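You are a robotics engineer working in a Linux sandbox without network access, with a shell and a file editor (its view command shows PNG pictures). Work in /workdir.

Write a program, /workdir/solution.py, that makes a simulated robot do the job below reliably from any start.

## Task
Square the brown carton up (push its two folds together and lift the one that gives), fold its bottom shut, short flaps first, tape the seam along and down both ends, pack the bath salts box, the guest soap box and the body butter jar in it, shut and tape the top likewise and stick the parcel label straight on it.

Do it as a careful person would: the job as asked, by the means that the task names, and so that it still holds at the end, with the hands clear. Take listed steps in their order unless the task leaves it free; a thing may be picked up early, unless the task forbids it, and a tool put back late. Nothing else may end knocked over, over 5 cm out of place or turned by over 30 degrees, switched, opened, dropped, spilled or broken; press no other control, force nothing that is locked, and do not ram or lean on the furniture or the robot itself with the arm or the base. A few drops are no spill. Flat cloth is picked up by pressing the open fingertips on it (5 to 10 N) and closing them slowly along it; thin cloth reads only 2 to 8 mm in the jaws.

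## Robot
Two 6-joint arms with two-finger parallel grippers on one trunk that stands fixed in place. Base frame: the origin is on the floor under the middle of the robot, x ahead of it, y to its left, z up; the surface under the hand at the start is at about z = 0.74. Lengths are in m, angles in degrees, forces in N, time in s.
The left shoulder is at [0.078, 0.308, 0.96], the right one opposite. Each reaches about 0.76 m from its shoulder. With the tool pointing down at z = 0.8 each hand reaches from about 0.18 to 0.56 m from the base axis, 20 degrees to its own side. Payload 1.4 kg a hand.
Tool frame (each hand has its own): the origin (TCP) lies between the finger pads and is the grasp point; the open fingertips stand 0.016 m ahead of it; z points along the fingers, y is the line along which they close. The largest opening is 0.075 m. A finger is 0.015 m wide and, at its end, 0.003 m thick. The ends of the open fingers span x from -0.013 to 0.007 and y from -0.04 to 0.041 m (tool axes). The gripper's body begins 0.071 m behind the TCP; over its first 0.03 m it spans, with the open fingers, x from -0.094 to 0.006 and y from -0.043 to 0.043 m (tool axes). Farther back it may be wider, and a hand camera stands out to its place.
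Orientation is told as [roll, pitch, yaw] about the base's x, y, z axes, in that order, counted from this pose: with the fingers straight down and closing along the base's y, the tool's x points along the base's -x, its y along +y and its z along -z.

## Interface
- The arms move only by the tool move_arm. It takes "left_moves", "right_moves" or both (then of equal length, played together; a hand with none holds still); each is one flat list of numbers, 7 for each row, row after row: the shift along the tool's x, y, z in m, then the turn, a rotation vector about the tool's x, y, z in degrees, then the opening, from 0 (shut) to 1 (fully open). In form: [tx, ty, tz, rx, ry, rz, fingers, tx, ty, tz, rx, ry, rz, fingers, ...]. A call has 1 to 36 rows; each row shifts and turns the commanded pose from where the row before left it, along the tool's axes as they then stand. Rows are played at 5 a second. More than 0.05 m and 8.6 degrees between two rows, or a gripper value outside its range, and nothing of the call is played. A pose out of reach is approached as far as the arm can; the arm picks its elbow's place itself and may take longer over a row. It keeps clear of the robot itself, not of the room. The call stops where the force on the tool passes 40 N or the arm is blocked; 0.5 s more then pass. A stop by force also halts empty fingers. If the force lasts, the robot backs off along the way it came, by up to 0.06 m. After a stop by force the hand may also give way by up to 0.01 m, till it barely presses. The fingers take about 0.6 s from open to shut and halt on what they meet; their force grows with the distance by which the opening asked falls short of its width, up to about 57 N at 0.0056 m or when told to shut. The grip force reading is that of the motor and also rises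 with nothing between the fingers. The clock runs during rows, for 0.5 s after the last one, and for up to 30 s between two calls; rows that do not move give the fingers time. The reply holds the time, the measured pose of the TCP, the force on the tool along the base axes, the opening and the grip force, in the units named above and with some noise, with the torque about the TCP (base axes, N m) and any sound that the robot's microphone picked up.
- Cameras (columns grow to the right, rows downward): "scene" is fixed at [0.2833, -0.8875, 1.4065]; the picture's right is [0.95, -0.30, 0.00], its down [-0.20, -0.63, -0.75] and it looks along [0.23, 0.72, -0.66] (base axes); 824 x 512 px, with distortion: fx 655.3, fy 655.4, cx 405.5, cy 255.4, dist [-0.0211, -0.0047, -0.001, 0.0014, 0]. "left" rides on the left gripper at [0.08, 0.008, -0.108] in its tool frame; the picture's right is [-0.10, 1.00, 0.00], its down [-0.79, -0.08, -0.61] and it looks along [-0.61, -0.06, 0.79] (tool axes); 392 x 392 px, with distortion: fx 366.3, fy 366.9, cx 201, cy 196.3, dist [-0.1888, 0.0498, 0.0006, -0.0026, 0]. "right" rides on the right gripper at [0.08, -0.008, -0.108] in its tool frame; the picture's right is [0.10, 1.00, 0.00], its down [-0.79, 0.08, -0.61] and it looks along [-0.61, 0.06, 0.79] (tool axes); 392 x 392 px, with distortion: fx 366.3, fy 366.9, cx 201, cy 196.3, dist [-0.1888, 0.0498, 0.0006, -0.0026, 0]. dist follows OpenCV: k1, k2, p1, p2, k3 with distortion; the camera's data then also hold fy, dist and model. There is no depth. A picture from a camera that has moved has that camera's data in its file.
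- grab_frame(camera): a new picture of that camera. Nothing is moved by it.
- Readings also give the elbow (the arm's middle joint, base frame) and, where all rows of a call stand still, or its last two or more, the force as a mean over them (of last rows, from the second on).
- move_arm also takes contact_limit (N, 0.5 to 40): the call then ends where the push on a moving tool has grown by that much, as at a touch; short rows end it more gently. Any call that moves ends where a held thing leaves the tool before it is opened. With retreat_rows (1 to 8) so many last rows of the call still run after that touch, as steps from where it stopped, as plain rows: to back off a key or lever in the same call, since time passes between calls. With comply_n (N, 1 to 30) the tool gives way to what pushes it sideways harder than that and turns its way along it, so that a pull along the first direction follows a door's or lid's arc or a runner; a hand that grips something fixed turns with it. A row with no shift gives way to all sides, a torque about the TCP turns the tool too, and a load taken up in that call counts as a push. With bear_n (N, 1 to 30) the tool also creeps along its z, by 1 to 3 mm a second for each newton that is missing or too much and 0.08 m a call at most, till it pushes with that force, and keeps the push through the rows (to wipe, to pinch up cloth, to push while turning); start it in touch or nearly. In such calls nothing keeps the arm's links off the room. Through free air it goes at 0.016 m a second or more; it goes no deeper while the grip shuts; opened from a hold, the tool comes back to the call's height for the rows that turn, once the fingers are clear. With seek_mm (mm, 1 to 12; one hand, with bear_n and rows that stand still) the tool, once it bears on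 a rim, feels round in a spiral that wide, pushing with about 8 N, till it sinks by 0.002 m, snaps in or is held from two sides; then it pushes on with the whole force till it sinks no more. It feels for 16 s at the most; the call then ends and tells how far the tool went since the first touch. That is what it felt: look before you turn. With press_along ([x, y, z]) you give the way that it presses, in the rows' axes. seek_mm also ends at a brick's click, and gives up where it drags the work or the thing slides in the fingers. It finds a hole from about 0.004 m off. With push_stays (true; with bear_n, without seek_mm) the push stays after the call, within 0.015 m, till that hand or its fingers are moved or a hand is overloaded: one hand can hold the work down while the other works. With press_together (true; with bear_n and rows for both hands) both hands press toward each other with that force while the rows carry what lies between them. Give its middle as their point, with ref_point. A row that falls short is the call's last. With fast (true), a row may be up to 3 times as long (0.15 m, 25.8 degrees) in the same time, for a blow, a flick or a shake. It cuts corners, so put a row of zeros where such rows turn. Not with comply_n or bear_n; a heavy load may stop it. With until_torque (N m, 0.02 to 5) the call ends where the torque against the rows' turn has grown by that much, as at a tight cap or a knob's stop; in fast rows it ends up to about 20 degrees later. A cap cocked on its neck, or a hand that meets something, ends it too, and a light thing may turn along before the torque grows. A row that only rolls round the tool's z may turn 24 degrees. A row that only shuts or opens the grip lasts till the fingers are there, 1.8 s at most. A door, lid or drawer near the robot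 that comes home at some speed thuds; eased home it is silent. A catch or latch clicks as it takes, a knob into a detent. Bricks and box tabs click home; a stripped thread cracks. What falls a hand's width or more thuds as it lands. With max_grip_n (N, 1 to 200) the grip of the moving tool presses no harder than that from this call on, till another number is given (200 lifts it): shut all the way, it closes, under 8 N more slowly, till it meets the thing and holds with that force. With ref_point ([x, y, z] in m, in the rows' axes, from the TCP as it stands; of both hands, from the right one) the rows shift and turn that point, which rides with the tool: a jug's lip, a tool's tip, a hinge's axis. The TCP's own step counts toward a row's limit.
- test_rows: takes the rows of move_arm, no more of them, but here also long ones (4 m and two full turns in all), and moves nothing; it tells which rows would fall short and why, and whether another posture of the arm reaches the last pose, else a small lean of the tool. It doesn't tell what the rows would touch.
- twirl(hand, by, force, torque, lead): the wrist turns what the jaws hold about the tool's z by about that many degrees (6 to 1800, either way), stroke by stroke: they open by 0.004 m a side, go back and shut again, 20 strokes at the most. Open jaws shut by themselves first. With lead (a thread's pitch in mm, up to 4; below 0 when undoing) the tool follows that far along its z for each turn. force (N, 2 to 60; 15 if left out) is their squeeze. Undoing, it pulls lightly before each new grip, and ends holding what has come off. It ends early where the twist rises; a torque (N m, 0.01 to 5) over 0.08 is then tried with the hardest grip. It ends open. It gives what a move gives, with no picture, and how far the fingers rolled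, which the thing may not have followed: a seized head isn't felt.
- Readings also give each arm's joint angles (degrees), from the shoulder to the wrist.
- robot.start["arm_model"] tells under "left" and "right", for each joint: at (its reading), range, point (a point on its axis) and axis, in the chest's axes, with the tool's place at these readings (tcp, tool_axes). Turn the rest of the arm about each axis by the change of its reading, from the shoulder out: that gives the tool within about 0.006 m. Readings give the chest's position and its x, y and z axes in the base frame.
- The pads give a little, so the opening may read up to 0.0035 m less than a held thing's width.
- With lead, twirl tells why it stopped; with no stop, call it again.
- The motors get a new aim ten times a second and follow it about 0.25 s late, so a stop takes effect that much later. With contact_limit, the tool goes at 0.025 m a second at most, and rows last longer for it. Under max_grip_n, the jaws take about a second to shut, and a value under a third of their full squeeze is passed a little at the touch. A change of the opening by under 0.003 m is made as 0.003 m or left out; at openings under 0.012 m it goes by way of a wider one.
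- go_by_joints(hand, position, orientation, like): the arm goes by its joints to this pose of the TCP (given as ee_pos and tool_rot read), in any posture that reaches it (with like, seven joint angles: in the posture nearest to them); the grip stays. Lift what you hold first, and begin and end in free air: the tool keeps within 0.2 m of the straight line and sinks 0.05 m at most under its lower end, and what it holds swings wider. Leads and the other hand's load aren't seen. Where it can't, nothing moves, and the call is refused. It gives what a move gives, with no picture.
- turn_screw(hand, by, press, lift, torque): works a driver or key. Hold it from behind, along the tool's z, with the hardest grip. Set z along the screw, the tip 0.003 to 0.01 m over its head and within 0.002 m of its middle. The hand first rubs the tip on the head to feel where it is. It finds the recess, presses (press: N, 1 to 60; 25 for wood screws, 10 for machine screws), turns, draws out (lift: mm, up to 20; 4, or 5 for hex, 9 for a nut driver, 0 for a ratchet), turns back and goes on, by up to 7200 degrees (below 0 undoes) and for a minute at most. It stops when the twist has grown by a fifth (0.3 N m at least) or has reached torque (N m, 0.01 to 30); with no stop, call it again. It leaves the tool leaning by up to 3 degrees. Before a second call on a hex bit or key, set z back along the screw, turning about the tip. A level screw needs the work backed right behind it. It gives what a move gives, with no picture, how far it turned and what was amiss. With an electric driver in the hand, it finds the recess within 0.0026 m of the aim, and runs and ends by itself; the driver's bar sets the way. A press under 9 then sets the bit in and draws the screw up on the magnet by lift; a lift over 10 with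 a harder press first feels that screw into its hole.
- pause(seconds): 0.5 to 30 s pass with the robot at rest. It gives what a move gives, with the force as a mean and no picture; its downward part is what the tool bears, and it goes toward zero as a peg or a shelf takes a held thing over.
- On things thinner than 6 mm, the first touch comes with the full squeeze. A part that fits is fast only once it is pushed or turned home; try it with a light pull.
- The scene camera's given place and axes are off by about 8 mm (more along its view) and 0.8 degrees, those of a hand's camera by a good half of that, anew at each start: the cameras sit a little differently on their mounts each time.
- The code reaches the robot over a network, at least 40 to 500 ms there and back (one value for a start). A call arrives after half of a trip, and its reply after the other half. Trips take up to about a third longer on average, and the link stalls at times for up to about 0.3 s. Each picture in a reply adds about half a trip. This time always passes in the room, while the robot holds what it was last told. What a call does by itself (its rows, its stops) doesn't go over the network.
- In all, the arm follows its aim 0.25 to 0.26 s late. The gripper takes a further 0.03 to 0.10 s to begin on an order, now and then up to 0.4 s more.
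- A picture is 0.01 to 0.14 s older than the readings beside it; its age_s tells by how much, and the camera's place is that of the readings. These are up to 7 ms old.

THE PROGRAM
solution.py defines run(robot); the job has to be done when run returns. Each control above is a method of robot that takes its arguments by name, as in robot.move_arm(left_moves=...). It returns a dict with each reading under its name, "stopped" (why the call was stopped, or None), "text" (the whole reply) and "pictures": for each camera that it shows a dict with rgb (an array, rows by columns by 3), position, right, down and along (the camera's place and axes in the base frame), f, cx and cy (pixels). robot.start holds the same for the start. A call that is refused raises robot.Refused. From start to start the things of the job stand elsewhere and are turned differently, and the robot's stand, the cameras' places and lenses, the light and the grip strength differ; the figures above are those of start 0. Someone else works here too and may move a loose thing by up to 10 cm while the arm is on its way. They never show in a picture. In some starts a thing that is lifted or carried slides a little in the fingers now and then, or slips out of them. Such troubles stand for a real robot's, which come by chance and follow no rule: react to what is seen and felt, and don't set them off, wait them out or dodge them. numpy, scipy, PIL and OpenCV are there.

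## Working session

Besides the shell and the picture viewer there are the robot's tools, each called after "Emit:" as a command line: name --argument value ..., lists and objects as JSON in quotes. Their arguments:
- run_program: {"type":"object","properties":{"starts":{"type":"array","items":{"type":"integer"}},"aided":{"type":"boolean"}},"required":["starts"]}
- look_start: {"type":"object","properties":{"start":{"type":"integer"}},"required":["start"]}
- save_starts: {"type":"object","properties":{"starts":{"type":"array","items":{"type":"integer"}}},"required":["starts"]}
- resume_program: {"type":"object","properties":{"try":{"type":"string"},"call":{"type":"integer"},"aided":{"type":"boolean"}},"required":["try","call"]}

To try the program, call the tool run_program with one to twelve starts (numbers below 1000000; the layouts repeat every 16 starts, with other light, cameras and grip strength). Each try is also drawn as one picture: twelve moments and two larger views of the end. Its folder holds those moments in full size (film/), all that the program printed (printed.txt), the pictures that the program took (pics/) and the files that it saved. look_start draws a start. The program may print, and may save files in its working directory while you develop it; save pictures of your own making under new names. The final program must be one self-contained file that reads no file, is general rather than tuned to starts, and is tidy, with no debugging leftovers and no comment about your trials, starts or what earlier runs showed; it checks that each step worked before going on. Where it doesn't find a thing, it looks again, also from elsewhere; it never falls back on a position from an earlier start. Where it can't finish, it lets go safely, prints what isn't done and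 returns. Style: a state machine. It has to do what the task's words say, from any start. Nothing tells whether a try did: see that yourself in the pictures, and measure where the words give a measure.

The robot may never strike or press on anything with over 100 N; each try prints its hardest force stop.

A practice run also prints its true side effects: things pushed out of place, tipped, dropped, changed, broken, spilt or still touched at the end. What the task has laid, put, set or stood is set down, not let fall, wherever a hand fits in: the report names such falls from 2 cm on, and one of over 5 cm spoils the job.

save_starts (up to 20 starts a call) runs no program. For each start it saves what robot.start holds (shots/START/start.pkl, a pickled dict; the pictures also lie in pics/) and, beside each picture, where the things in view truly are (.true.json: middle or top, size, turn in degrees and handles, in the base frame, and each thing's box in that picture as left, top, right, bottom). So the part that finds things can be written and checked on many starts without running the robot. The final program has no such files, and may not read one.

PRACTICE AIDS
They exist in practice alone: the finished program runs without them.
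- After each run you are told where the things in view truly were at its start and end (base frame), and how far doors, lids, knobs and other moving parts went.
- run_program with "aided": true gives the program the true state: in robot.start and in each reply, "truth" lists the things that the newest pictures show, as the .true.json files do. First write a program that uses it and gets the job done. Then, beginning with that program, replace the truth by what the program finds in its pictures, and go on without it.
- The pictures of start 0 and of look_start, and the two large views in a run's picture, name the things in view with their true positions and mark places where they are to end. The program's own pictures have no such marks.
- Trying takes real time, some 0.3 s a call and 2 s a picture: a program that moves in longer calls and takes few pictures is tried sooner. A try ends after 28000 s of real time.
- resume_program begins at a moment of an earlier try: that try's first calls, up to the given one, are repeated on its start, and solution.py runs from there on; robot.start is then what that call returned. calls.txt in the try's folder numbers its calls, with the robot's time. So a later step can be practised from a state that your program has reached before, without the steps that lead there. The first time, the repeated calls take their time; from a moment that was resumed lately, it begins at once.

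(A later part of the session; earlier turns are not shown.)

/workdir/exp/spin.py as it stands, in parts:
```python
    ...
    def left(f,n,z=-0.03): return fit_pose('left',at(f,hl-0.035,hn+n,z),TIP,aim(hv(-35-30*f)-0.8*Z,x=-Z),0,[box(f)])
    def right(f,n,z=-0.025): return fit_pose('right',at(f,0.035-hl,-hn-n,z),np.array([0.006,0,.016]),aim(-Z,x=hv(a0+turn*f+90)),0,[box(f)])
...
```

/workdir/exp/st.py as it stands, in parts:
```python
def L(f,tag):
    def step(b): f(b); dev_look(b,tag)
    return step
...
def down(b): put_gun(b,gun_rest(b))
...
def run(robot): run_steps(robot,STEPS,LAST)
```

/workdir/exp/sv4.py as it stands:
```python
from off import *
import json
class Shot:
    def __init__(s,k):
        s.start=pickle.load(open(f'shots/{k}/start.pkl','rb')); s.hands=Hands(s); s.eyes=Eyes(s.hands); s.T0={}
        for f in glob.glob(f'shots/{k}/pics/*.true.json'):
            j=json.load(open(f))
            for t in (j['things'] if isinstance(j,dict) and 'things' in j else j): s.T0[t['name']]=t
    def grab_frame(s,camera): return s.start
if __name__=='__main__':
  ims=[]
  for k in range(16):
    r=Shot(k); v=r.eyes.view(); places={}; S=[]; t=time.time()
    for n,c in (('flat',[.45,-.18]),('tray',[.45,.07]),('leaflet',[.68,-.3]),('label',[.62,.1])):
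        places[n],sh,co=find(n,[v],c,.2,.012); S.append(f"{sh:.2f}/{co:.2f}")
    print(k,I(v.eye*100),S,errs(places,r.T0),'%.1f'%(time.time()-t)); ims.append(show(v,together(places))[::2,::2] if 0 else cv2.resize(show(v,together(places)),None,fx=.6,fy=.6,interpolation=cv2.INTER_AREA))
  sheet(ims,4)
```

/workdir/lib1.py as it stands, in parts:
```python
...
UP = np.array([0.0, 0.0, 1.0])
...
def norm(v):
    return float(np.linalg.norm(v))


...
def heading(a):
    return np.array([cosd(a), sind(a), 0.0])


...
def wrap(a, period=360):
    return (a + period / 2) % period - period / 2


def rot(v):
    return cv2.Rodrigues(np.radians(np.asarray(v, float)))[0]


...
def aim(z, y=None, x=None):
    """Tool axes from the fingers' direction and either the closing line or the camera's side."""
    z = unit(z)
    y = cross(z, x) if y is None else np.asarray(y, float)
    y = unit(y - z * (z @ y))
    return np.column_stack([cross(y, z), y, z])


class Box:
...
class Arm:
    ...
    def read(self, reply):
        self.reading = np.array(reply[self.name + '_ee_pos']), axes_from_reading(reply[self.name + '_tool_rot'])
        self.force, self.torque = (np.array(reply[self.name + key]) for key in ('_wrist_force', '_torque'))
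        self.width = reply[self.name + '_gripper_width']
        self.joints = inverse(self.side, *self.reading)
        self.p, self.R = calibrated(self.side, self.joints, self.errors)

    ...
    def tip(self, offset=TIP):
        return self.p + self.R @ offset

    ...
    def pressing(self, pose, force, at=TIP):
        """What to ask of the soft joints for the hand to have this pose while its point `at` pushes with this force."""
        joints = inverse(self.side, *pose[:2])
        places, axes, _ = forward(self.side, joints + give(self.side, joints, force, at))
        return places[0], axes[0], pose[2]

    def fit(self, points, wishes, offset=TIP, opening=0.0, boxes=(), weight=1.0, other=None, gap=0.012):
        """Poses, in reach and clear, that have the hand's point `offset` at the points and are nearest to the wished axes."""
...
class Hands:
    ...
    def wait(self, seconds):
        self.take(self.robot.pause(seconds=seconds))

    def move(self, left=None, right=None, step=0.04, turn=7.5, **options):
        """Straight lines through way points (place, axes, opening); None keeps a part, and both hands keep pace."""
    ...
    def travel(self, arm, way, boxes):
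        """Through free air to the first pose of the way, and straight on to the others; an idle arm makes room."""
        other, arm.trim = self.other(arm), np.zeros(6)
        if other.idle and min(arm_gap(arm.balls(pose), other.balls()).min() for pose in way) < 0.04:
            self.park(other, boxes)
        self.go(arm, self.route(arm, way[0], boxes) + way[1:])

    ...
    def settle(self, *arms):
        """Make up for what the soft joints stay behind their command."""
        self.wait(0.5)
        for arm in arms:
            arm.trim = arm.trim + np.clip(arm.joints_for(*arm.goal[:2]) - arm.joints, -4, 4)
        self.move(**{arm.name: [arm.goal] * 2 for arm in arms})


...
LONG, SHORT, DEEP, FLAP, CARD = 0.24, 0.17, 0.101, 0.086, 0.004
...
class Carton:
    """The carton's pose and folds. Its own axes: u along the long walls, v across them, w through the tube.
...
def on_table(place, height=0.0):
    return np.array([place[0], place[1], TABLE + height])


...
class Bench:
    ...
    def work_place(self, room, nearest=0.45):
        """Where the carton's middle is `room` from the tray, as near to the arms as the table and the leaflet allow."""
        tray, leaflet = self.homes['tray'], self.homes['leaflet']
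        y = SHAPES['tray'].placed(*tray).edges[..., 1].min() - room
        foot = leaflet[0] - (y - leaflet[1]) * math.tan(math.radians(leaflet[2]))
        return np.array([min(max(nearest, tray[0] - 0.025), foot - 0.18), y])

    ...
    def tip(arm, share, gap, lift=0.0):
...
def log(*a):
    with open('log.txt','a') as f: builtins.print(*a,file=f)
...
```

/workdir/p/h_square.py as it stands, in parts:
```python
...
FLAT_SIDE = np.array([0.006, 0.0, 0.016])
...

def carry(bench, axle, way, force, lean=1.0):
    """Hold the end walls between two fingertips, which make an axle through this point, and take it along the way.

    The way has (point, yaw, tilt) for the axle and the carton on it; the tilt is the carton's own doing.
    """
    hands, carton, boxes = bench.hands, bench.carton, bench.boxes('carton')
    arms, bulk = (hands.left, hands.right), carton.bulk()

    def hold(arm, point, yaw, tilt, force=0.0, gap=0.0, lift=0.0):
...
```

```bash
cd /workdir; cat p/i_flaps.py p/j_tape.py p/z_job.py p/dev.py exp/st.py exp/last.py mk.sh lg.sh
```

```text
# ---------------------------------------------------------------- folding the four flaps

def long_flaps(carton):
    """Room that the hands leave to the long flaps while these stand."""
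    return [Box(carton.rim + side * 0.1 * carton.slant, carton.axes, [0.12, 0.017, 0.088]) for side in (-1, 1)]


def crease_short_flaps(bench):
    """Both hands push the short flaps in past level, which also squares the tube; they stay partly folded."""
    hands, carton = bench.hands, bench.carton
    u, v, boxes, opening = carton.u, carton.v, bench.boxes('carton') + long_flaps(carton), 0.6

    def path(arm, angles, lift=0.0):
        s = -arm.side
        return arm.fit([carton.rim + s * (0.122 - 0.062 * sind(a)) * u - 0.003 * v + (0.062 * cosd(a) + lift) * UP for a in angles],
                       aim(0.35 * v - 0.45 * s * u - UP, -u), pad(opening, -s), opening, boxes, gap=0.008)

    for arm, flap in ((hands.left, 3), (hands.right, 1)):
        start = [carton.flaps[flap] - 20]
        hands.travel(arm, path(arm, start, 0.05) + path(arm, start), bench.boxes())
    hands.settle(hands.left, hands.right)
    angles = [angle for angle in (0, 15, 30, 45, 60, 75, 90, 100, 110) if angle > min(carton.flaps[[1, 3]]) - 20]
    hands.move(path(hands.left, angles), path(hands.right, angles), step=0.01)
    hands.wait(2)
    hands.move(*(path(arm, (90, 70, 50)) + path(arm, [30], 0.04) for arm in (hands.left, hands.right)))


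def fold_far_flap(bench):
    """With both short flaps held down, on which it would jam, the right hand bends the far flap over them; the left goes on."""
    hands, carton = bench.hands, bench.carton
    left, right, u, v = hands.left, hands.right, carton.u, carton.v
    hinge, boxes = carton.rim + SHORT / 2 * carton.slant + 0.068 * u, bench.boxes('carton')

    def straddle(lean, before, back=0.0):
        R = aim(sind(lean) * v - cosd(lean) * UP, x=u)
        return hinge - before * v - 0.004 * UP - R @ (pad(1, 1) + [0, 0, back]), R, 1.0

    def pinch(lean, opening, back=0.008):
        R = aim(sind(lean) * v - cosd(lean) * UP, x=u)
        return hinge + 0.002 * (UP + v) - back * R[:, 2], R, opening

    lean = next((lean for lean in range(20, 40) if right.can(*straddle(lean, 0.01, 0.1), boxes)), 40)
    log('lean', lean)
    press = left.fit([carton.rim - along * u - 0.015 * v + height * UP for along, height in ((0.1, 0.1), (0.075, 0.05), (0.065, -0.004))],
                     aim(u + 0.2 * v - UP, v), boxes=boxes + long_flaps(carton), other=right.balls(straddle(lean, 0.02)))
    hands.travel(left, press[:1], bench.boxes())
    hands.move(press[1:], step=0.02)
    hands.settle(left)
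    hands.travel(right, [straddle(lean, 0, 0.1)], boxes + carton.panels())
    hands.settle(right)
    hands.move(right=[straddle(lean, 0.01, 0.05), straddle(lean, 0.02)], step=0.015)
    hands.move(right=[straddle(lean + 3, 0.02), pinch(lean, 0.7, 0.004), pinch(lean, 0.4, 0.006), pinch(lean, 0), pinch(lean, 0)])
    hands.move(right=[pinch(35, 0), pinch(50, 0)], turn=4)
    hands.move(left.backed(0.05 * UP - 0.02 * u, 0.12 * UP - 0.08 * u))
    bench.carton = Carton(*(carton.place + right.p - right.goal[0])[:2], carton.yaw, carton.skew, (0, 88, 50, 88), carton.lower)
    turn_flat(bench, 2, release=[pinch(50, 0.6)] * 2 + [pinch(48, 0.6, 0.06), pinch(42, 0.6, 0.12)])


def turn_flat(bench, flap, release=None):
    """The left hand pinches a long flap at its left edge, turns it almost flat about its crease and lets it spring back."""
    hands, left, carton, boxes = bench.hands, bench.hands.left, bench.carton, bench.boxes('carton')
    (middle, axes, _, depth), start = carton.wall(flap), carton.flaps[flap]

    def pinch(angle, slant, opening=0.0, back=0.0, press=0.0):
        outward = (axes @ rot([angle, 0, 0]))[:, 2]
        R = aim(cosd(slant) * carton.u - sind(slant) * outward, x=-outward)
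        point = middle + depth / 2 * UP + 0.058 * outward - (LONG / 2 - 0.027) * carton.u
        return left.pressing((point - R @ (TIP + [0, 0, back]), R, opening), -press * UP)

    def lack(slant):
        poses = [pinch(angle, slant) for angle in np.linspace(start, 85, 7)] + [pinch(start, slant, back=0.05)]
        return sum(left.lacks(p, R, left.shape(0.5), boxes).sum() for p, R, _ in poses) + 0.1 * abs(slant - 15)

    slant, opening = min(range(0, 36, 5), key=lack), 0.5 if release else 0.8
    log('slant', slant)
    hands.travel(left, [pinch(start, slant, opening, 0.05)], boxes + carton.panels())
    hands.settle(left)
    hands.move(pinch(start, slant, opening), step=0.015)
    hands.move(pinch(start, slant), max_grip_n=200)
    if not 0.001 < left.width < 0.008:
        raise Trouble('the long flap is not between the fingers')
    hands.move(pinch(start, slant, press=5))
    if release:
        hands.move(right=release)
    for angle in np.linspace(start, 86, 2 + int(86 - start) // 12)[1:]:
        hands.move(pinch(angle, slant, press=5), turn=5)
    hands.wait(2)
    hands.move([pinch(angle, slant, press=(angle - 46) / 6) for angle in (70, 58, 46)])
    hands.move([pinch(46, slant, 0.4)] * 2 + [pinch(46, slant, 0.4, 0.05)], step=0.015)
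    carton.flaps[flap] = 46


def hold_shut(bench):
    """The left hand's open fingers press both creased long flaps flat, and stay on them."""
    hands, left, carton, boxes = bench.hands, bench.hands.left, bench.carton, bench.boxes('carton')

    def fork(height, force=0.0):
        pose, = left.fit([carton.rim - 0.08 * carton.u + height * UP], aim(carton.u - UP, carton.v), TIP, 1.0, boxes)
        return left.pressing(pose, -force * UP)

    hands.travel(left, [fork(0.11), fork(0.075)], boxes + carton.panels())
    hands.settle(left)
    hands.move([fork(0.04), fork(0.005, 10), fork(0.002, 16)], step=0.008)
    log('fork', left.tip()[2] - carton.rim[2])


# ---------------------------------------------------------------- taping

GUN_BALLS = np.array([(0.11, 0.015, 0, 0.05), (0.1244, 0.027, 0, 0.06), (0.18, -0.015, 0, 0.03), (*ROLLER, 0.028), (-0.05, 0, 0, 0.022)])
GUN_WEIGHT = 6.0


def gun_grip(backward):
    """The tool's pose in the gun's axes. Only with the camera toward the roller can the wrist hold the gun upright."""
    return np.array([0.04, 0, -0.003]), aim([sind(22), 0, -cosd(22)], x=[1 if backward else -1, 0, 0])


def on_gun(place, grip, height=0.0, opening=0.0):
    """The hand's pose with this grip on the gun as it lies at the place."""
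    axes = rot(place[2] * UP)
    return on_table(place, GUN_HEIGHT + height) + axes @ grip[0], axes @ grip[1], opening


def hold_gun(bench, grip):
    bench.grip = grip
    bench.hands.right.load = np.column_stack([(GUN_BALLS[:, :3] - grip[0]) @ grip[1], GUN_BALLS[:, 3]])
    bench.hands.right.weight = GUN_WEIGHT


def pick_gun(bench, backward):
    hands, right, place, grip = bench.hands, bench.hands.right, bench.places['gun'], gun_grip(backward)
    hands.travel(right, [on_gun(place, grip, height, 0.7) for height in (0.09, 0.05)], bench.boxes())
    hands.settle(right)
    hands.move(right=on_gun(place, grip, 0, 0.7), step=0.015)
    hands.move(right=on_gun(place, grip), max_grip_n=200)
    log('gunwidth', right.width)
    if not 0.017 < right.width < 0.027:
        raise Trouble("the gun's handle is not between the fingers")
    hold_gun(bench, grip)
    del bench.places['gun']
    hands.move(right=on_gun(place, grip, 0.06), step=0.015)


def put_gun(bench, place):
    hands, right, grip = bench.hands, bench.hands.right, bench.grip
    hands.travel(right, [on_gun(place, grip, 0.06)], bench.boxes())
    hands.settle(right)
    hands.move(right=[on_gun(place, grip, height) for height in (0.02, 0.002)], step=0.008)
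    right.load, right.weight = right.load[:0], 0.0
    hands.move(right=[on_gun(place, grip)] * 2 + [on_gun(place, grip, 0, 0.7)] * 3 + [on_gun(place, grip, 0.09, 0.7)])
    bench.places['gun'], bench.grip = place, None


def gun_rest(bench):
    """The place next to its own where the gun can be taken with the camera toward the roller."""
    home, hub = bench.homes['gun'], GUN_BALLS[1, :3]
    middle = on_table(home) + rot(home[2] * UP) @ hub
    middle[0] = max(min(middle[0] - 0.02, 0.47), bench.homes['tray'][0] - 0.04)
    places = [np.array([*(middle - rot(yaw * UP) @ hub)[:2], yaw]) for yaw in range(0, 61, 3)]
    return min(places, key=lambda place: 0.1 * abs(place[2] - home[2]) + sum(
        bench.hands.right.lacks(*on_gun(place + [0, 0, -4], gun_grip(True), height)[:2], hand_balls(0.7, False), []).sum()
        for height in (0, 0.09)))


def at_seam(bench, along, height, lean, force=np.zeros(3), aside=0.0):
    """The hand's pose with the gun's roller at this place in the seam's plane, pushing with this force."""
    carton, (p, R) = bench.carton, bench.grip
    axes = aim(-carton.v, x=-sind(lean) * carton.u - cosd(lean) * UP)
    pose = carton.rim + along * carton.u + aside * carton.v + height * UP + axes @ (p - ROLLER), axes @ R, 0.0
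    return bench.hands.right.pressing(pose, force, (ROLLER - p) @ R)


def bring_gun(bench):
    bench.hands.travel(bench.hands.right, [at_seam(bench, 0.19, 0.0, 40)], bench.boxes())
    bench.hands.settle(bench.hands.right)


def lay_strip(bench):
    """Roll the tape up the right end, over the edge and along the seam past its middle; there the blade cuts it."""
    hands, right, carton = bench.hands, bench.hands.right, bench.carton
    wall, top, aside = LONG / 2 + CARD + ROLLER_RADIUS, CARD / 2 + ROLLER_RADIUS, 0.0

    def roll(along, height, lean, push=0.0, press=0.0):
        return at_seam(bench, along, height, lean, -push * carton.u - press * UP, aside)

    hands.move(right=[roll(wall + gap, -0.06, 45) for gap in (0.04, 0.015)], step=0.02)
    hands.settle(right)
    for step in ((wall, -0.06, 45, 6.5), (wall, -0.035, 45, 6.5), (wall, -0.005, 43, 6), (wall - 0.01, top, 38, 5), (0.105, top, 32, 3, 3),
                 (0.09, top, 26, 2, 7), (0.045, top, 22, 2, 8), (0, top, 20, 2, 8), (-0.035, top, 20, 2, 8)):
        hands.move(right=roll(*step), step=0.007, turn=4)
        roller = right.tip((ROLLER - bench.grip[0]) @ bench.grip[1])
        aside -= 0.7 * (roller - carton.rim) @ carton.v
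        log('   roller', I((roller - carton.rim) @ carton.axes * 1000), true_roller(bench), 'aside %.3f' % aside)
    for step in ((-0.04, top + 0.012, 35), (-0.05, top + 0.035, 55), (-0.04, top + 0.1, 45)):
        hands.move(right=roll(*step), step=0.012, turn=5)


def let_go(bench):
    left = bench.hands.left
    bench.hands.move(left.backed(0.03 * UP - 0.01 * bench.carton.u, 0.09 * UP - 0.05 * bench.carton.u))


def spin(bench, place):
    """Two fingertips on opposite walls, at opposite ends, turn the shut carton clockwise: half a turn takes two goes."""
    hands, carton, boxes = bench.hands, bench.carton, bench.boxes('carton')
    left, right, bulk = hands.left, hands.right, carton.bulk()
    crosswise = abs(wrap(carton.yaw, 180)) > 55
    length, width = (LONG / 2, SHORT / 2) if crosswise else (SHORT / 2, LONG / 2)
    start = 90 + wrap(carton.yaw + 90 * crosswise, 180)
    turn = SPIN * crosswise - start

    def tip(arm, share, gap, lift=0.0):
        middle, yaw = carton.rim + share * (on_table(place) - carton.place), start + share * turn
        point = middle + arm.side * ((length - 0.028) * heading(yaw) + (width + CARD + gap) * heading(yaw + 90))
        body = Box(bulk.centre + middle - carton.rim, rot(share * turn * UP) @ bulk.axes, bulk.half)
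        if arm is right:
            wish, offset, other = aim(-UP, x=heading(yaw + 90)), FLAT_SIDE, None
        else:
            wish, offset = aim(heading(yaw / 3 - 68) - 0.8 * UP, x=-UP), TIP
            other = right.balls(tip(right, share, gap, lift * share))
        return arm.fit([point + (lift - 0.025) * UP], wish, offset, boxes=boxes + [body], other=other, gap=0.008)[0]

    for arm in (right, left):
        hands.travel(arm, [tip(arm, 0, 0.025, 0.06), tip(arm, 0, 0.018)], bench.boxes())
    hands.settle(left, right)
    hands.move(*([tip(arm, share, 0) for share in np.linspace(0, 1, 10)] for arm in (left, right)), step=0.012)
    hands.move(*([tip(arm, 1, 0.018), tip(arm, 1, 0.03, 0.07)] for arm in (left, right)), step=0.02)
    bench.carton = Carton(*place, wrap(carton.yaw + turn + 60, 180) - 60, 90, carton.flaps, carton.lower)


SPIN = -15


# ---------------------------------------------------------------- the job

class Job:
    def __init__(self, robot):
        self.hands = Hands(robot)
        self.eyes = Eyes(self.hands)
        self.bench = Bench(self.hands, self.eyes)


import pickle, builtins, time
np.set_printoptions(precision=4, suppress=True, linewidth=200)
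def I(a): return '('+','.join(str(int(round(x))) for x in a)+')'
def log(*a):
    with open('log.txt','a') as f: builtins.print(*a,file=f)
class Spy:
    """dev wrapper: counts and records the calls"""
    def __init__(s,robot):
        s.robot=robot; s.auto=False; s.Refused=robot.Refused; s.start=robot.start; s.n=0; s.truth={}; s.hands=None; s.drift=None; s.state=None; s.t=0; s.note(s.start,'start',{})
    def note(s,r,name,kw):
        for t in r.get('truth') or []: s.truth[t['name']]=dict(t,n=s.n)
        s.t=r.get('time',s.t)
        d={k:v for k,v in r.items() if k not in('pictures','arm_model')}
        d['pictures']={c:{k:v for k,v in p.items() if k!='rgb'} for c,p in (r.get('pictures') or {}).items()}
        if s.hands: d['cmd']={a.name:(a.command,a.goal) for a in (s.hands.left,s.hands.right)}
        pickle.dump(dict(d,n=s.n,call=name,kw=kw),open('obs.pkl','ab'))
        return r
    def __getattr__(s,name):
        def call(**kw):
            s.n+=1; r=s.note(getattr(s.robot,name)(**kw),name,kw)
            if name=='move_arm' and s.hands:
                extra=[l for l in r['text'].split('\n') if not l.startswith(('time','left_','right_','chest','left joints','right joints','stops so far'))]
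                out=[]
                for a in (s.hands.left,s.hands.right):
                    if a.name+'_moves' in kw:
                        p=np.array(r[a.name+'_ee_pos']); a.read(r); out.append(f"{a.name[0].upper()}{I(a.tip()*1000)}e{I((a.p-a.goal[0])*1000)}f{I(a.force)}w{a.width*1000:.0f}")
                if s.auto: s.grab_frame(camera='scene')
                log(f'#{s.n}',*out,cstr(true_carton(s))+tilt_of(s) if s.drift is not None and 'brown carton back wall' in s.truth else '',' | '.join(extra).replace('the force on the tool passed its limit','F').replace('(the readings are from after the stop); the commanded pose is now the measured one','')[:200])
            return r
        return call
    def mark(s,name,state):
        pickle.dump(dict(n=s.n,t=s.t,name=name,truth=s.truth,state=state),open(f'mark_{name}.pkl','wb')); log('MARK',name,s.n)
    def carton(s):
        T=s.truth; c=T.get('brown carton')
        if not c: return
        out=[f"{''.join(w[0] for w in n.split()[2:])}={t['now']:.0f}" for n,t in T.items() if n.startswith('brown carton ') and 'now' in t and abs(t['now'])>2.5]
        k=T.get('brown carton back wall',c)
        log('   carton',I((np.array(c['centre'])+k['centre'])*500),c.get('yaw'),c.get('tilt'),' '.join(sorted(out)))
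TN={'salts':'bath salts box','soap':'guest soap box','jar':'body butter jar','label':'parcel label','tray':'toiletries tray','flat':'brown carton','gun':'blue tape gun','leaflet':'carton leaflet'}
def true_place(n,T):
    t=T[TN[n]]; return np.array([*(t['handles'][0]+.0055*heading(t['yaw']) if n=='gun' else t['centre'])[:2],t['yaw']+90*(n in('label','leaflet'))])
def errs(places,T): return ' '.join(f"{n}{I([*(1000*(p-true_place(n,T))[:2]),0 if n=='jar' else wrap(p[2]-true_place(n,T)[2],180)])}" if TN[n] in T and n!='leaflet' else f'{n}@{I(p*[1000,1000,1])}' for n,p in places.items())
def freeze(job):
    h,e,b=job.hands,job.eyes,job.bench; keep=lambda o:{k:v for k,v in vars(o).items() if isinstance(v,(int,float,str,bool,dict,list,tuple,set,np.ndarray,type(None)))}
    return dict(arms={a.name:vars(a) for a in (h.left,h.right)},mounts={a.name:m for a,m in e.mounts.items()},scene=e.scene,errors=e.errors,given=e.given,
                bench=keep(b),carton=b.carton and vars(b.carton),job=keep(job),drift=getattr(h.robot,'drift',None) if isinstance(getattr(h.robot,'drift',None),np.ndarray) else None)
def thaw(job,s):
    h,e,b=job.hands,job.eyes,job.bench
    for a in (h.left,h.right): vars(a).update(s['arms'][a.name]); e.mounts[a]=s['mounts'][a.name]
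    e.scene,e.errors,e.given=s['scene'],s['errors'],s['given']; vars(b).update(s['bench']); vars(job).update(s['job']); h.robot.drift=s['drift']
    [vars(a).setdefault('weight',0.) for a in (h.left,h.right)]; b.carton=Carton(0,0,0); vars(b.carton).update(s['carton'])
def frame_drift(job):
    b,T=job.bench,job.hands.robot.truth; c=b.carton; P=dict(b.places,flat=np.array([*c.place[:2],c.yaw])); N=[n for n in P if n not in('leaflet','tray','gun') and TN[n] in T]+['flat']*2
    A=np.array([complex(*true_place(n,T)[:2]) for n in N]); B=np.array([complex(*P[n][:2]) for n in N]); r=((B-B.mean())*np.conj(A-A.mean())).sum(); r/=abs(r)
    t=B.mean()-r*A.mean(); return np.array([t.real,t.imag,np.degrees(np.angle(r))])
def ours(spy,p): return rot(spy.drift[2]*UP)@np.array(p,float)+[*spy.drift[:2],0]
def true_carton(spy):
    T=spy.truth; c=T['brown carton']; f=ours(spy,c['centre']); yaw=wrap(c['yaw']+spy.drift[2]+90,180)-90; u=heading(yaw); v=heading(yaw+90)
    W={n:t for n,t in T.items() if n.startswith('brown carton ') and 'now' in t}; walls=[t for n,t in W.items() if n.endswith('wall')]; w=max(walls,key=lambda t:t['n'])
    skew=180-w['now'] if 'back' in w['name'] else w['now']; k=ours(spy,T['brown carton back wall']['centre']); d=k-f
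    flaps=[t for n,t in W.items() if n.endswith('flap')]
    if abs(d[2])>.7*norm(d-u*(d@u)) and f[2]<.76 or f[2]>.89 or skew<25:
        low=f if f[2]<k[2] else k; C=Carton(*low[:2],yaw,skew,lying=True)
    else:
        d=d*np.sign(d@v); m=(f+k)/2; C=Carton(*m[:2],yaw,math.degrees(math.atan2((d@v)*.17/.174,d@u)),lower=90*(f[2]<.83))
    lower=[]
    for t in flaps:
        p=ours(spy,t['pivot'])
        if (p-C.middle)@C.axes[:,2]>0: C.flaps[np.argmin([norm(p-C.wall(i)[0]) for i in range(4)])]=t['now']
        else: lower.append(t['now'])
    if C.lying and lower and np.mean(lower)>45: C.lower=90
    return C
def tilt_of(s):
    T=s.truth; d=np.array(T['brown carton back wall']['centre'])-T['brown carton']['centre']; v=heading(T['brown carton']['yaw']+90); v*=np.sign(v[0]); m=(np.array(T['brown carton back wall']['centre'])+T['brown carton']['centre'])/2
    return f" t{math.degrees(math.atan2(d@v,d[2])):.0f} z{m[2]*1000:.0f}"
def cstr(C): return f"{'lie' if C.lying else 'up' if C.lower else 'legs'}{I([*C.place[:2]*1000,C.yaw,C.skew])}{I(C.flaps)}"
def dev_look(bench,tag):
    spy=bench.hands.robot; h=bench.hands; h.wait(0.5); bench.carton=true_carton(spy); n0=spy.n
    bench.eyes.look(bench.carton.rim if not bench.carton.lying else bench.carton.middle,bench.boxes(),(h.right,h.left))
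    bench.carton=true_carton(spy); log('LOOK',tag,cstr(bench.carton)); pickle.dump(dict(tag=tag,n=spy.n,carton=vars(bench.carton),places=bench.places),open('looks.pkl','ab'))
def true_roller(b):
    spy=b.hands.robot
    if not hasattr(spy,'truth'): return ''
    t=spy.truth['blue tape gun']; c=ours(spy,t['centre']); d=unit(c-ours(spy,t['handles'][0])); n=b.hands.right.R@b.grip[1].T@UP; n=unit(n-d*(d@n))
    X=rot(-10.25*n)@d; C=true_carton(spy); ax=np.column_stack([b.carton.u,b.carton.v,UP])
    return 'true'+I((c+0.1418*X-0.051*np.cross(n,X)-C.rim)@ax*1000)+f" lean {math.degrees(math.atan2(-X@ax[:,0],-X[2])):.0f} pitch {math.degrees(math.asin(X@ax[:,1])):.0f} age {spy.n-t['n']}"
def dev_gun(b):
    spy=b.hands.robot; h=b.hands; v=b.eyes.views_round(h.right,[on_table(b.places['gun'],.03)+.09*heading(b.places['gun'][2])],b.boxes(),distances=(0.3,0.42),lowest=55)
    old=b.places['gun']; p,*q=find('gun',v,old,.1); t=true_place('gun',spy.truth); t=np.array([*ours(spy,[*t[:2],0])[:2],t[2]+spy.drift[2]]); log('GUN',I(p*[1000,1000,1]),'moved',I((p-old)*[1000,1000,1]),'err',I((p-t)*[1000,1000,1]),np.round(q,2)); b.places['gun']=p
def start_job(robot):
    spy=Spy(robot)
    if MARK: spy.start=dict(spy.pause(seconds=0.5),pictures={c:dict(position=[0,0,0],right=[1,0,0],down=[0,1,0],along=[0,0,1]) for c in('scene','left','right')})
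    job=Job(spy); spy.hands=job.hands; spy.drift=None
    if MARK:
        M=min(pickle.loads(bytes.fromhex(MARK)),key=lambda m:.01*abs(m['t']-spy.t)+100*sum(norm(m['state']['arms'][a]['reading'][0]-spy.start[a+'_ee_pos']) for a in('left','right')))
        spy.truth.update({n:t for n,t in M['truth'].items() if n not in spy.truth}); thaw(job,M['state']); spy.n+=M['n']; return spy,job,M['name']
    job.bench.survey(); spy.drift=frame_drift(job); log('RES',errs(job.bench.places,spy.truth),spy.drift); spy.mark('survey',freeze(job)); return spy,job,'survey'
def run_steps(robot,steps,last=None):
    spy,job,name=start_job(robot); names=[n for n,_ in steps]
    for n,step in steps[names.index(name)+1 if name in names else 0:]:
        log('==',n); spy.auto=n in AUTO
        try: step(job.bench)
        except (Trouble,robot.Refused) as e: log('TROUBLE',n,e); spy.mark('trouble',freeze(job)); job.eyes.view(); return
        spy.mark(n,freeze(job))
        if n==last: break
def L(f,tag):
    def step(b): f(b); dev_look(b,tag)
    return step
def rest(b): dev_gun(b); pick_gun(b,False); put_gun(b,gun_rest(b))
def arm_up(b):
    dev_gun(b); pick_gun(b,True); bring_gun(b); h=b.hands; v=b.eyes.look(b.carton.rim+.1*b.carton.u+.05*UP,b.boxes(),(h.left,)); log('ARMED',I((h.right.tip((ROLLER-b.grip[0])@b.grip[1])-b.carton.rim)@b.carton.axes*1000),true_roller(b))
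    pickle.dump(dict(tag='gun',n=h.robot.n,carton=vars(true_carton(h.robot)),places=b.places),open('looks.pkl','ab'))
def strip(b): hold_shut(b); lay_strip(b); let_go(b)
def down(b): put_gun(b,gun_rest(b))
def taping(k): return [('armed'+k,arm_up),('strip'+k,strip),('down'+k,L(down,'taped'))]
def flaps(k): return [('short'+k,L(crease_short_flaps,'short')),('far'+k,L(fold_far_flap,'far')),('near'+k,L(lambda b:turn_flat(b,0),'near'))]
def spins(k): return [('spinA'+k,L(lambda b:spin(b,b.work_place(.2)),'spun')),('spinB'+k,L(lambda b:spin(b,b.work_place(.2)),'spun'))]
STEPS=[('square',L(square_up,'lying')),('stand',L(stand_up,'stood')),('shift',L(lambda b:shift(b,b.work_place(.155)),'shift')),*flaps(''),('rest',rest),*taping('1'),*spins('1'),*taping('2'),
  ('lay',L(lambda b:tip_over(b,b.work_place(.2)),'lay')),('rise',L(lambda b:tip_over(b,b.work_place(.155)),'rise'))]
def run(robot): run_steps(robot,STEPS,LAST)
LAST='rise'; AUTO=('strip1','lay','rise')
#!/bin/bash
# mk.sh [-m "mark1.pkl mark2.pkl"] extra files : dev build of solution.py from p/[a-z]_*.py
cd /workdir; H="MARK=None"
if [ "$1" = -m ]; then H="MARK='$(python3 -c "
import pickle,sys
M=[pickle.load(open(f,'rb')) for f in sys.argv[1:]]; print(*[(f.split('/')[-2],m['n']) for f,m in zip(sys.argv[1:],M)],file=sys.stderr); print(pickle.dumps(M).hex())" $2)'"; shift; shift; fi
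cat p/[a-z]_*.py p/dev.py > lib1.py
(cat lib1.py; echo "$H"; cat "$@") > solution.py; python3 -m py_compile solution.py
#!/bin/bash
# lg.sh RUNGLOB [from-pattern] : logs after the pattern, without pure travel lines
for d in runs/$1; do echo "--- $d"; awk -v p="${2:-^==}" '$0~p{f=1} f' $d/log.txt | sed 's/ *$//' | cut -c1-${W:-190}; done
```

```bash
cd /workdir; cat exp/plan.py; python3 - <<'E'
s=open('p/h_square.py').read()
i=s.index('def carry(')
s=s[:i]+'''def carry(bench, axle, way, force):
    """Hold the end walls between two fingertips, which make an axle through this point, and take it along the way.

    The way has the axle's place, the carton's yaw and a time to stay there.
    """
    hands, carton, boxes = bench.hands, bench.carton, bench.boxes('carton')
    arms = (hands.left, hands.right)

    def hold(arm, point, yaw, force=0.0, gap=0.0, lift=0.0):
        inward, swept = arm.side * heading(yaw), Box(point, yaw, [LONG / 2 + CARD, 0.15, 0.15])
        wish = rot(-10 * heading(yaw)) @ aim(inward - UP, x=0.15 * inward - heading(yaw + 90))
        pose, = arm.fit([point - (LONG / 2 + CARD + 0.002 + gap) * inward + lift * UP], wish, FLAT_SIDE, boxes=boxes + [swept])
        return arm.pressing(pose, force * inward, FLAT_SIDE)

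    def both(*steps, **options):
        hands.move(*([hold(arm, *step) for step in steps] for arm in arms), **options)

    start, end = (axle, carton.yaw), way[-1][:2]
    for arm in arms:
        hands.travel(arm, [hold(arm, *start, 0, *off) for off in ((0.035, 0.1), (0.025, 0.02), (0.015, 0))], bench.boxes())
    hands.settle(*arms)
    both(start, (*start, force), step=0.008)
    gap = norm(hands.left.tip(FLAT_SIDE) - hands.right.tip(FLAT_SIDE)) - LONG - 2 * CARD
    log('gap', gap)
    for point, yaw, seconds in way:
        both((point, yaw, force), step=0.01)
        if seconds:
            hands.wait(seconds)
    both(end, (*end, 0, 0.015), step=0.01)
    both((*end, 0, 0.04, 0.05), (*end, 0, 0.05, 0.11))


def shift(bench, place, yaw=-90):
    """Slide the standing carton."""
    carton = bench.carton
    axle = carton.middle + 0.015 * UP
    carry(bench, axle, [(axle + share * (on_table(place) - carton.place), carton.yaw + share * wrap(yaw - carton.yaw), 0)
                        for share in (0.33, 0.67, 1)], 4)
    bench.carton = Carton(*place, yaw, carton.skew, carton.flaps, carton.lower)


def turn_over(bench, place):
    """Bring the taped end down. Lifted off its centre of mass, the carton rolls away from the robot by its own weight."""
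    carton = bench.carton
    back, low, top, landing = (0.036, 0.0, 0.137, 0.087) if carton.lying else (BACK, 0.035, 0.158, 0.086)
    axle = carton.middle - back * heading(carton.yaw + 90) - low * UP
    end = on_table(place) + [0 if carton.lying else back, 0, 0]
    hanging = end + [-0.06, 0, top]
    carry(bench, axle, [((axle + hanging) / 2, carton.yaw, 0), (hanging, -90, 5), (end + [-0.04, 0, 0.125], -90, 0),
                        (end + [-0.015, 0, 0.105], -90, 0), (end + landing * UP, -90, 0)], 9)
    bench.carton = Carton(*place, -90, lower=90)


BACK = 0.016
'''
open('p/h_square.py','w').write(s)
s=open('exp/st.py').read()
i=s.index("('lay',L(")
j=s.index("def run(")
s=s[:i]+"('flip',L(lambda b:turn_over(b,b.work_place(.155)),'flip'))]\n"+s[j:]
open('exp/st.py','w').write(s)
open('exp/last.py','w').write("LAST='flip'; AUTO=('flip',)\n")
E
./mk.sh -m "runs/093_start5/mark_down2.pkl" exp/st.py exp/last.py; ls runs | tail -3
```

```text
"""offline feasibility of the stages on all layouts: plan.py stage[,stage] [layouts]"""
from sv4 import *
import lib1,os
GUN={6:(.448,-.587,-7),9:(.467,-.641,17),13:(.536,-.665,-24),4:(.459,-.489,-1),14:(.541,-.62,0)}
LEAF={0:(725,-257,2),1:(740,-300,10),2:(725,-182,-14),3:(674,-252,0),4:(714,-206,6),5:(726,-240,0),6:(671,-212,-5),7:(636,-242,0),8:(750,-266,-5),9:(708,-350,-14),10:(674,-176,6),11:(730,-215,-10),12:(676,-323,5),13:(755,-390,8),14:(728,-285,0),15:(729,-287,0)}
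class Fake:
    class Refused(Exception): pass
    def __init__(s,k):
        s.start=pickle.load(open(f'shots/{k}/start.pkl','rb')); s.t=0; s.bad=[]
        s.P={h:[np.array(s.start[h+'_ee_pos']),axes_from_reading(s.start[h+'_tool_rot'])] for h in('left','right')}; s.w={'left':.075,'right':.075}; s.n=0
    def r(s):
        r=dict(s.start,text='',time=s.t,stopped=None)
        for h,(p,R) in s.P.items(): r[h+'_ee_pos']=p; r[h+'_tool_rot']=Rotation.from_matrix(R@DOWN).as_euler('xyz',degrees=True); r[h+'_gripper_width']=s.w[h]
        return r
    def move_arm(s,left_moves=None,right_moves=None,**k):
        s.n+=1; worst={}
        for i in range(int(len(left_moves or right_moves)//7*(.3 if 'contact_limit' in k else 1))):
            for h,m,sd in(('left',left_moves,1),('right',right_moves,-1)):
                if m: row=np.array(m[7*i:7*i+7]); p,R=s.P[h]; s.P[h]=[p+R@row[:3],R@rot(row[3:6])]; s.w[h]=max(row[6]*.075,getattr(s,'held',.003))
            J={sd:inverse(sd,*s.P[h]) for h,sd in(('left',1),('right',-1))}
            for h,sd in(('left',1),('right',-1)):
                for key,val in ((f'slack{slack(J[sd]).argmin()}',slack(J[sd]).min()-1),('room',1000*clearance(sd,J[sd],hand_balls(s.w[h]/.075,False),s.bench.boxes('carton','gun') if s.bench.homes else []).min()-3)): worst[h[0]+key]=min(worst.get(h[0]+key,0),val)
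            worst['arms']=min(worst.get('arms',0),1000*clearance(1,J[1],hand_balls(s.w['left']/.075,False),[],arm_balls(-1,J[-1],hand_balls(s.w['right']/.075))).min()+5)
        s.bad+=[f'#{s.n}{k}{v:.0f}' for k,v in worst.items() if v<-.5]; s.t+=len(left_moves or right_moves)/35+0.8; return dict(s.r(),stopped='touch' if 'contact_limit' in k else None)
    def grab_frame(s,camera): return s.r()
    def pause(s,seconds): s.t+=seconds; return s.r()
def setup(k):
    T=Shot(k).T0; rb=Fake(k); job=Job(rb); b=rb.bench=job.bench
    tray=true_place('tray',T) if TN['tray'] in T else np.array([*{0:(.49,.06),8:(.5,.1)}[k],-90.]); g=GUN.get(k,(tray[0]+.04,tray[1]-.66,0))
    OFF={'salts':(0,.05),'soap':(-.042,-.045),'jar':(.055,-.045)}; b.places={n:true_place(n,T) if TN[n] in T else tray+rot(tray[2]*UP)@[*OFF[n],0] for n in('salts','soap','jar','label')}; b.places.update(tray=tray,leaflet=np.array(LEAF[k])*[.001,.001,1],gun=np.array([*(np.array([*g[:2],0])+rot(g[2]*UP)@[-.0885,-.017,0])[:2],g[2]]))
    b.homes=dict(b.places); b.carton=Carton(*true_place('flat',T),skew=FLAT_SKEW,lying=True); return rb,job,b
def look(b): b.eyes.look(b.carton.rim if not b.carton.lying else b.carton.middle,b.boxes(),(b.hands.right,b.hands.left))
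def up(b,room,flaps,lower=0,skew=90,yaw=-90): b.carton=Carton(*b.work_place(room,float(os.environ.get('NEAR',.45))),yaw,skew,flaps,lower)
def prep(b,name,lower):
    c=b.carton
    if name=='stand_up': b.carton=Carton(*(c.place+.045*c.u)[:2],c.yaw,86,lying=True)
    if name=='lay': up(b,.2,(90,90,90,90))
    if name=='rise': b.carton=Carton(*b.work_place(.2),-90,lower=90,lying=True)
    if name=='crease_short_flaps': up(b,.155,(0,0,0,0),lower,80)
    if name=='trap_short_flaps': up(b,.155,(0,60,0,60),lower)
    if name=='far': up(b,.155,(0,60,0,60),lower)
    if name=='near': up(b,.155,(0,88,50,88),lower)
    if name=='hold_shut': up(b,.155,(50,88,50,88),lower)
    if name in('tape','spins'): up(b,.155,(45,88,45,88) if name=='tape' else (90,)*4,lower)
    if name=='slide': up(b,.13,(0,0,0,0),lower,yaw=-102)
lib1.rise=lambda b:tip_over(b,b.work_place(.155)); lib1.lay=lambda b:tip_over(b,b.work_place(.2))
lib1.far=fold_far_flap; lib1.near=lambda b:turn_flat(b,0); lib1.slide=lambda b:shift(b,b.work_place(.155))
def tape(b):
    rb=b.hands.robot; rb.held=.022; pick_gun(b,False); r=gun_rest(b); lib1.log('rest',I((r-b.homes['gun'])*[1000,1000,1]),I(r*[1000,1000,1]),'leaflet %.0f'%(1000*(min(x.distance(SHAPES['gun'].placed(*r).edges[:,0]).min() for x in SHAPES['leaflet'].placed(*b.places['leaflet']).solids))))
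    put_gun(b,r); pick_gun(b,True); bring_gun(b); hold_shut(b); lay_strip(b); let_go(b); put_gun(b,r); pick_gun(b,False); put_gun(b,b.homes['gun'])
def spins(b): spin(b,b.work_place(.2)); spin(b,b.work_place(.2))
lib1.tape=tape; lib1.spins=spins
if __name__=='__main__':
  for name in sys.argv[1].split(','):
    print(name); name,_,lower=name.partition(':')
    for k in map(int,sys.argv[2:]) if sys.argv[2:] else range(16):
        rb,job,b=setup(k); out=[]; lib1.log=lambda *a:a[0] in('gap','fork','slant','lean','gunwidth','   roller') or out.append(' '.join(map(str,a))); prep(b,name,int(lower or 0)); t=time.time(); look(b); rb.bad=[]; rb.n=0
        try: getattr(lib1,name)(b)
        except Trouble as e: out.append(f'TROUBLE#{rb.n} {e}')
        if rb.bad or out: print(' ',k,*rb.bad,*out,'%.0fs'%(time.time()-t))
091_start5
092_start5
093_start5('093_start5', 434)
```

Emit:
resume_program --try "093_start5" --call 434 --aided true

```text
start 5: the program ran to its end; ended at 669 s after 34 calls; force stops 0; side effects: none; picture: runs/094_start5/film.png
truly, at the start (base frame, m): brown carton middle [0.511, -0.173, 0.742], turned -94.0 degrees; bath salts box middle [0.54, 0.1, 0.763], turned -90.0 degrees; brown carton inside top [0.466, -0.17, 0.828], turned -94.0 degrees; guest soap box middle [0.445, 0.142, 0.759], turned -90.0 degrees; body butter jar middle [0.445, 0.045, 0.764], turned -90.0 degrees; parcel label middle [0.684, 0.07, 0.815], turned -90.0 degrees; brown carton left bottom flap middle [0.424, -0.132, 0.749], turned to 0.0 degrees (shut 90.0, open 0.0); brown carton front bottom flap middle [0.417, -0.166, 0.742], turned to 0.0 degrees (shut 90.0, open 0.0); brown carton back bottom flap middle [0.406, -0.336, 0.752], turned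 to 0.0 degrees (shut 90.0, open 0.0); brown carton left wall middle [0.513, -0.138, 0.749], turned to 2.0 degrees (shut 90.0, open 0.0); brown carton right bottom flap middle [0.408, -0.371, 0.745], turned to -0.0 degrees (shut 90.0, open 0.0); brown carton back wall middle [0.5, -0.342, 0.752], turned to 178.0 degrees (shut 90.0, open 0.0); brown carton right wall middle [0.497, -0.377, 0.745], turned to 2.0 degrees (shut 90.0, open 0.0); brown carton left top flap middle [0.603, -0.144, 0.749], turned to 0.0 degrees (shut 90.0, open 0.0); brown carton front top flap middle [0.605, -0.179, 0.742], turned to 0.0 degrees (shut 90.0, open 0.0); toiletries tray middle [0.49, 0.1, 0.745], turned -90.0 degrees
truly, at the end (base frame, m): brown carton middle [0.354, -0.147, 0.792], turned 84.0 degrees; bath salts box middle [0.54, 0.1, 0.763], turned -90.0 degrees; brown carton inside top [0.441, -0.155, 0.748], turned 84.0 degrees; body butter jar middle [0.445, 0.045, 0.764], turned -90.0 degrees; parcel label middle [0.684, 0.07, 0.815], turned -90.0 degrees; brown carton right top flap middle [0.452, -0.033, 0.882], turned to -0.9 degrees (shut 90.0, open 0.0); brown carton front top flap middle [0.354, -0.147, 0.886], turned to 0.1 degrees (shut 90.0, open 0.0); brown carton right wall middle [0.453, -0.034, 0.792], turned to 89.9 degrees (shut 90.0, open 0.0); brown carton back top flap middle [0.527, -0.164, 0.886], turned to 0.3 degrees (shut 90.0, open 0.0); brown carton left top flap middle [0.429, -0.276, 0.882], turned to 1.1 degrees (shut 90.0, open 0.0); brown carton right bottom flap middle [0.448, -0.077, 0.746], turned to 89.9 degrees (shut 90.0, open 0.0); brown carton back wall middle [0.527, -0.164, 0.792], turned to 90.1 degrees (shut 90.0, open 0.0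); toiletries tray middle [0.49, 0.1, 0.745], turned -90.0 degrees; brown carton front bottom flap middle [0.397, -0.151, 0.742], turned to 90.2 degrees (shut 90.0, open 0.0); brown carton back bottom flap middle [0.484, -0.16, 0.742], turned to 90.2 degrees (shut 90.0, open 0.0); brown carton left wall middle [0.429, -0.277, 0.792], turned to 89.9 degrees (shut 90.0, open 0.0)
truly, parts that move: brown carton left bottom flap turns from 90 (shut) to 0 (open) degrees: 0 at the start, 0 to 90 on the way, 89.9 at the end; brown carton front bottom flap turns from 90 (shut) to 0 (open) degrees: 0 at the start, 0 to 90.3 on the way, 90.2 at the end; brown carton back bottom flap turns from 90 (shut) to 0 (open) degrees: 0 at the start, 0 to 90.3 on the way, 90.2 at the end; brown carton left wall turns from 90 (shut) to 0 (open) degrees: 2 at the start, 2 to 89.9 on the way, 89.9 at the end; brown carton right bottom flap turns from 90 (shut) to 0 (open) degrees: -0 at the start, -0 to 90 on the way, 89.9 at the end; brown carton back wall turns from 90 (shut) to 0 (open) degrees: 178 at the start, 90.1 to 178 on the way, 90.1 at the end; brown carton right wall turns from 90 (shut) to 0 (open) degrees: 2 at the start, 2 to 89.9 on the way, 89.9 at the end; brown carton left top flap turns from 90 (shut) to 0 (open) degrees: 0 at the start, 0 to 1.2 on the way, 1.1 at the end
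```

```bash
cd /workdir; ./lg.sh "094*"; cat crop.py
```

```text
--- runs/094_start5
== flip
#437 L(459,-51,845)e(-7,3,5)f(0,1,2)w0 legs(472,-196,-92,90)(90,90,90,90) t-90 z876
#439 R(455,-336,844)e(-2,1,3)f(-8,4,0)w0 legs(472,-196,-92,90)(90,90,90,90) t-90 z876
#442 L(469,-56,839)e(2,-1,-1)f(-12,5,1)w0 R(458,-337,841)e(1,0,1)f(-9,4,1)w0 legs(472,-196,-92,90)(90,90,90,90) t-90 z876
#444 L(468,-75,841)e(2,8,-9)f(-11,11,0)w0 R(459,-320,841)e(1,-13,-11)f(3,-7,2)w0 legs(472,-200,-93,90)(90,90,90,90) t-90 z878
gap -0.004491342792870133
#446 L(447,-50,863)e(2,7,-15)f(11,0,-2)w0 R(440,-296,865)e(3,-14,-15)f(8,-9,-1)w0 legs(462,-175,-92,90)(90,90,90,90) t-75 z896
#448 L(424,-25,893)e(3,6,-13)f(9,2,-2)w0 R(423,-271,893)e(3,-14,-15)f(6,-9,-2)w0 lie(454,-149,-92,90)(90,1,0,-1) t123 z867
#451 L(444,-24,864)e(3,7,-10)f(-10,8,0)w0 R(442,-270,866)e(1,-13,-9)f(-9,-2,0)w0 up(421,-147,-94,90)(0,1,0,-1) t76 z812
#453 L(471,-24,842)e(5,7,-11)f(-11,8,1)w0 R(465,-269,845)e(0,-13,-10)f(-10,-4,0)w0 up(437,-146,-95,90)(0,1,0,-1) t87 z796
#455 L(478,-26,834)e(-2,7,-1)f(-11,11,7)w0 R(476,-270,827)e(-4,-14,-9)f(-12,-4,2)w0 up(441,-147,-95,90)(0,1,0,-1) t90 z792
#457 L(482,-5,819)e(2,-1,-6)f(10,-3,-3)w0 R(482,-286,826)e(2,1,1)f(3,0,1)w0 up(442,-147,-95,90)(0,1,0,-1) t90 z792
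#459 L(487,28,927)e(6,-3,-8)f(3,-1,-3)w0 R(483,-326,931)e(3,-2,-5)f(6,-2,0)w0 up(442,-147,-95,90)(0,1,0,-1) t90 z792
#462 R(369,-129,1064)e(-1,0,3)f(1,0,0)w75 up(442,-147,-95,90)(0,1,0,-1) t90 z792
#464 L(394,-8,998)e(-2,1,-3)f(4,0,-1)w75 up(442,-147,-95,90)(0,1,0,-1) t90 z792
LOOK flip up(442,-147,-95,90)(0,1,0,-1)
MARK flip 468
#!/usr/bin/env python3
"""crop.py cam x,y,z half cols size [slice] : crops round a base-frame point from the last run's pictures"""
import sys; from tools import *
cam=sys.argv[1]; P=np.array(eval(sys.argv[2])); half=float(sys.argv[3]); cols=int(sys.argv[4]); S=int(sys.argv[5])
d=os.environ.get('RUN') or sorted(glob.glob('/workdir/runs/*'))[-1]; fs=sorted(glob.glob(f'{d}/pics/*{cam}.png'),key=lambda f:int(os.path.basename(f).split('_')[0]))
fs=eval('fs['+(sys.argv[6] if len(sys.argv)>6 else '1:')+']'); ims=[]
for f in fs:
    c=load(f); x,y=proj(c,P); r=half*c['f']/((P-c['position'])@c['along'])
    im=Image.fromarray(c['rgb']).crop((int(x-r),int(y-r*.75),int(x+r),int(y+r*.75))).resize((S,int(S*.75)),Image.BICUBIC)
    if cam!='scene': im=im.rotate(180)
    D=ImageDraw.Draw(im); D.rectangle((0,0,26,11),fill='black'); D.text((2,0),os.path.basename(f).split('_')[0],fill='yellow'); ims.append(np.array(im))
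while len(ims)%cols: ims.append(ims[0]*0)
save(np.vstack([np.hstack(ims[i:i+cols]) for i in range(0,len(ims),cols)]),os.environ.get('OUT','v/a.png'))
```

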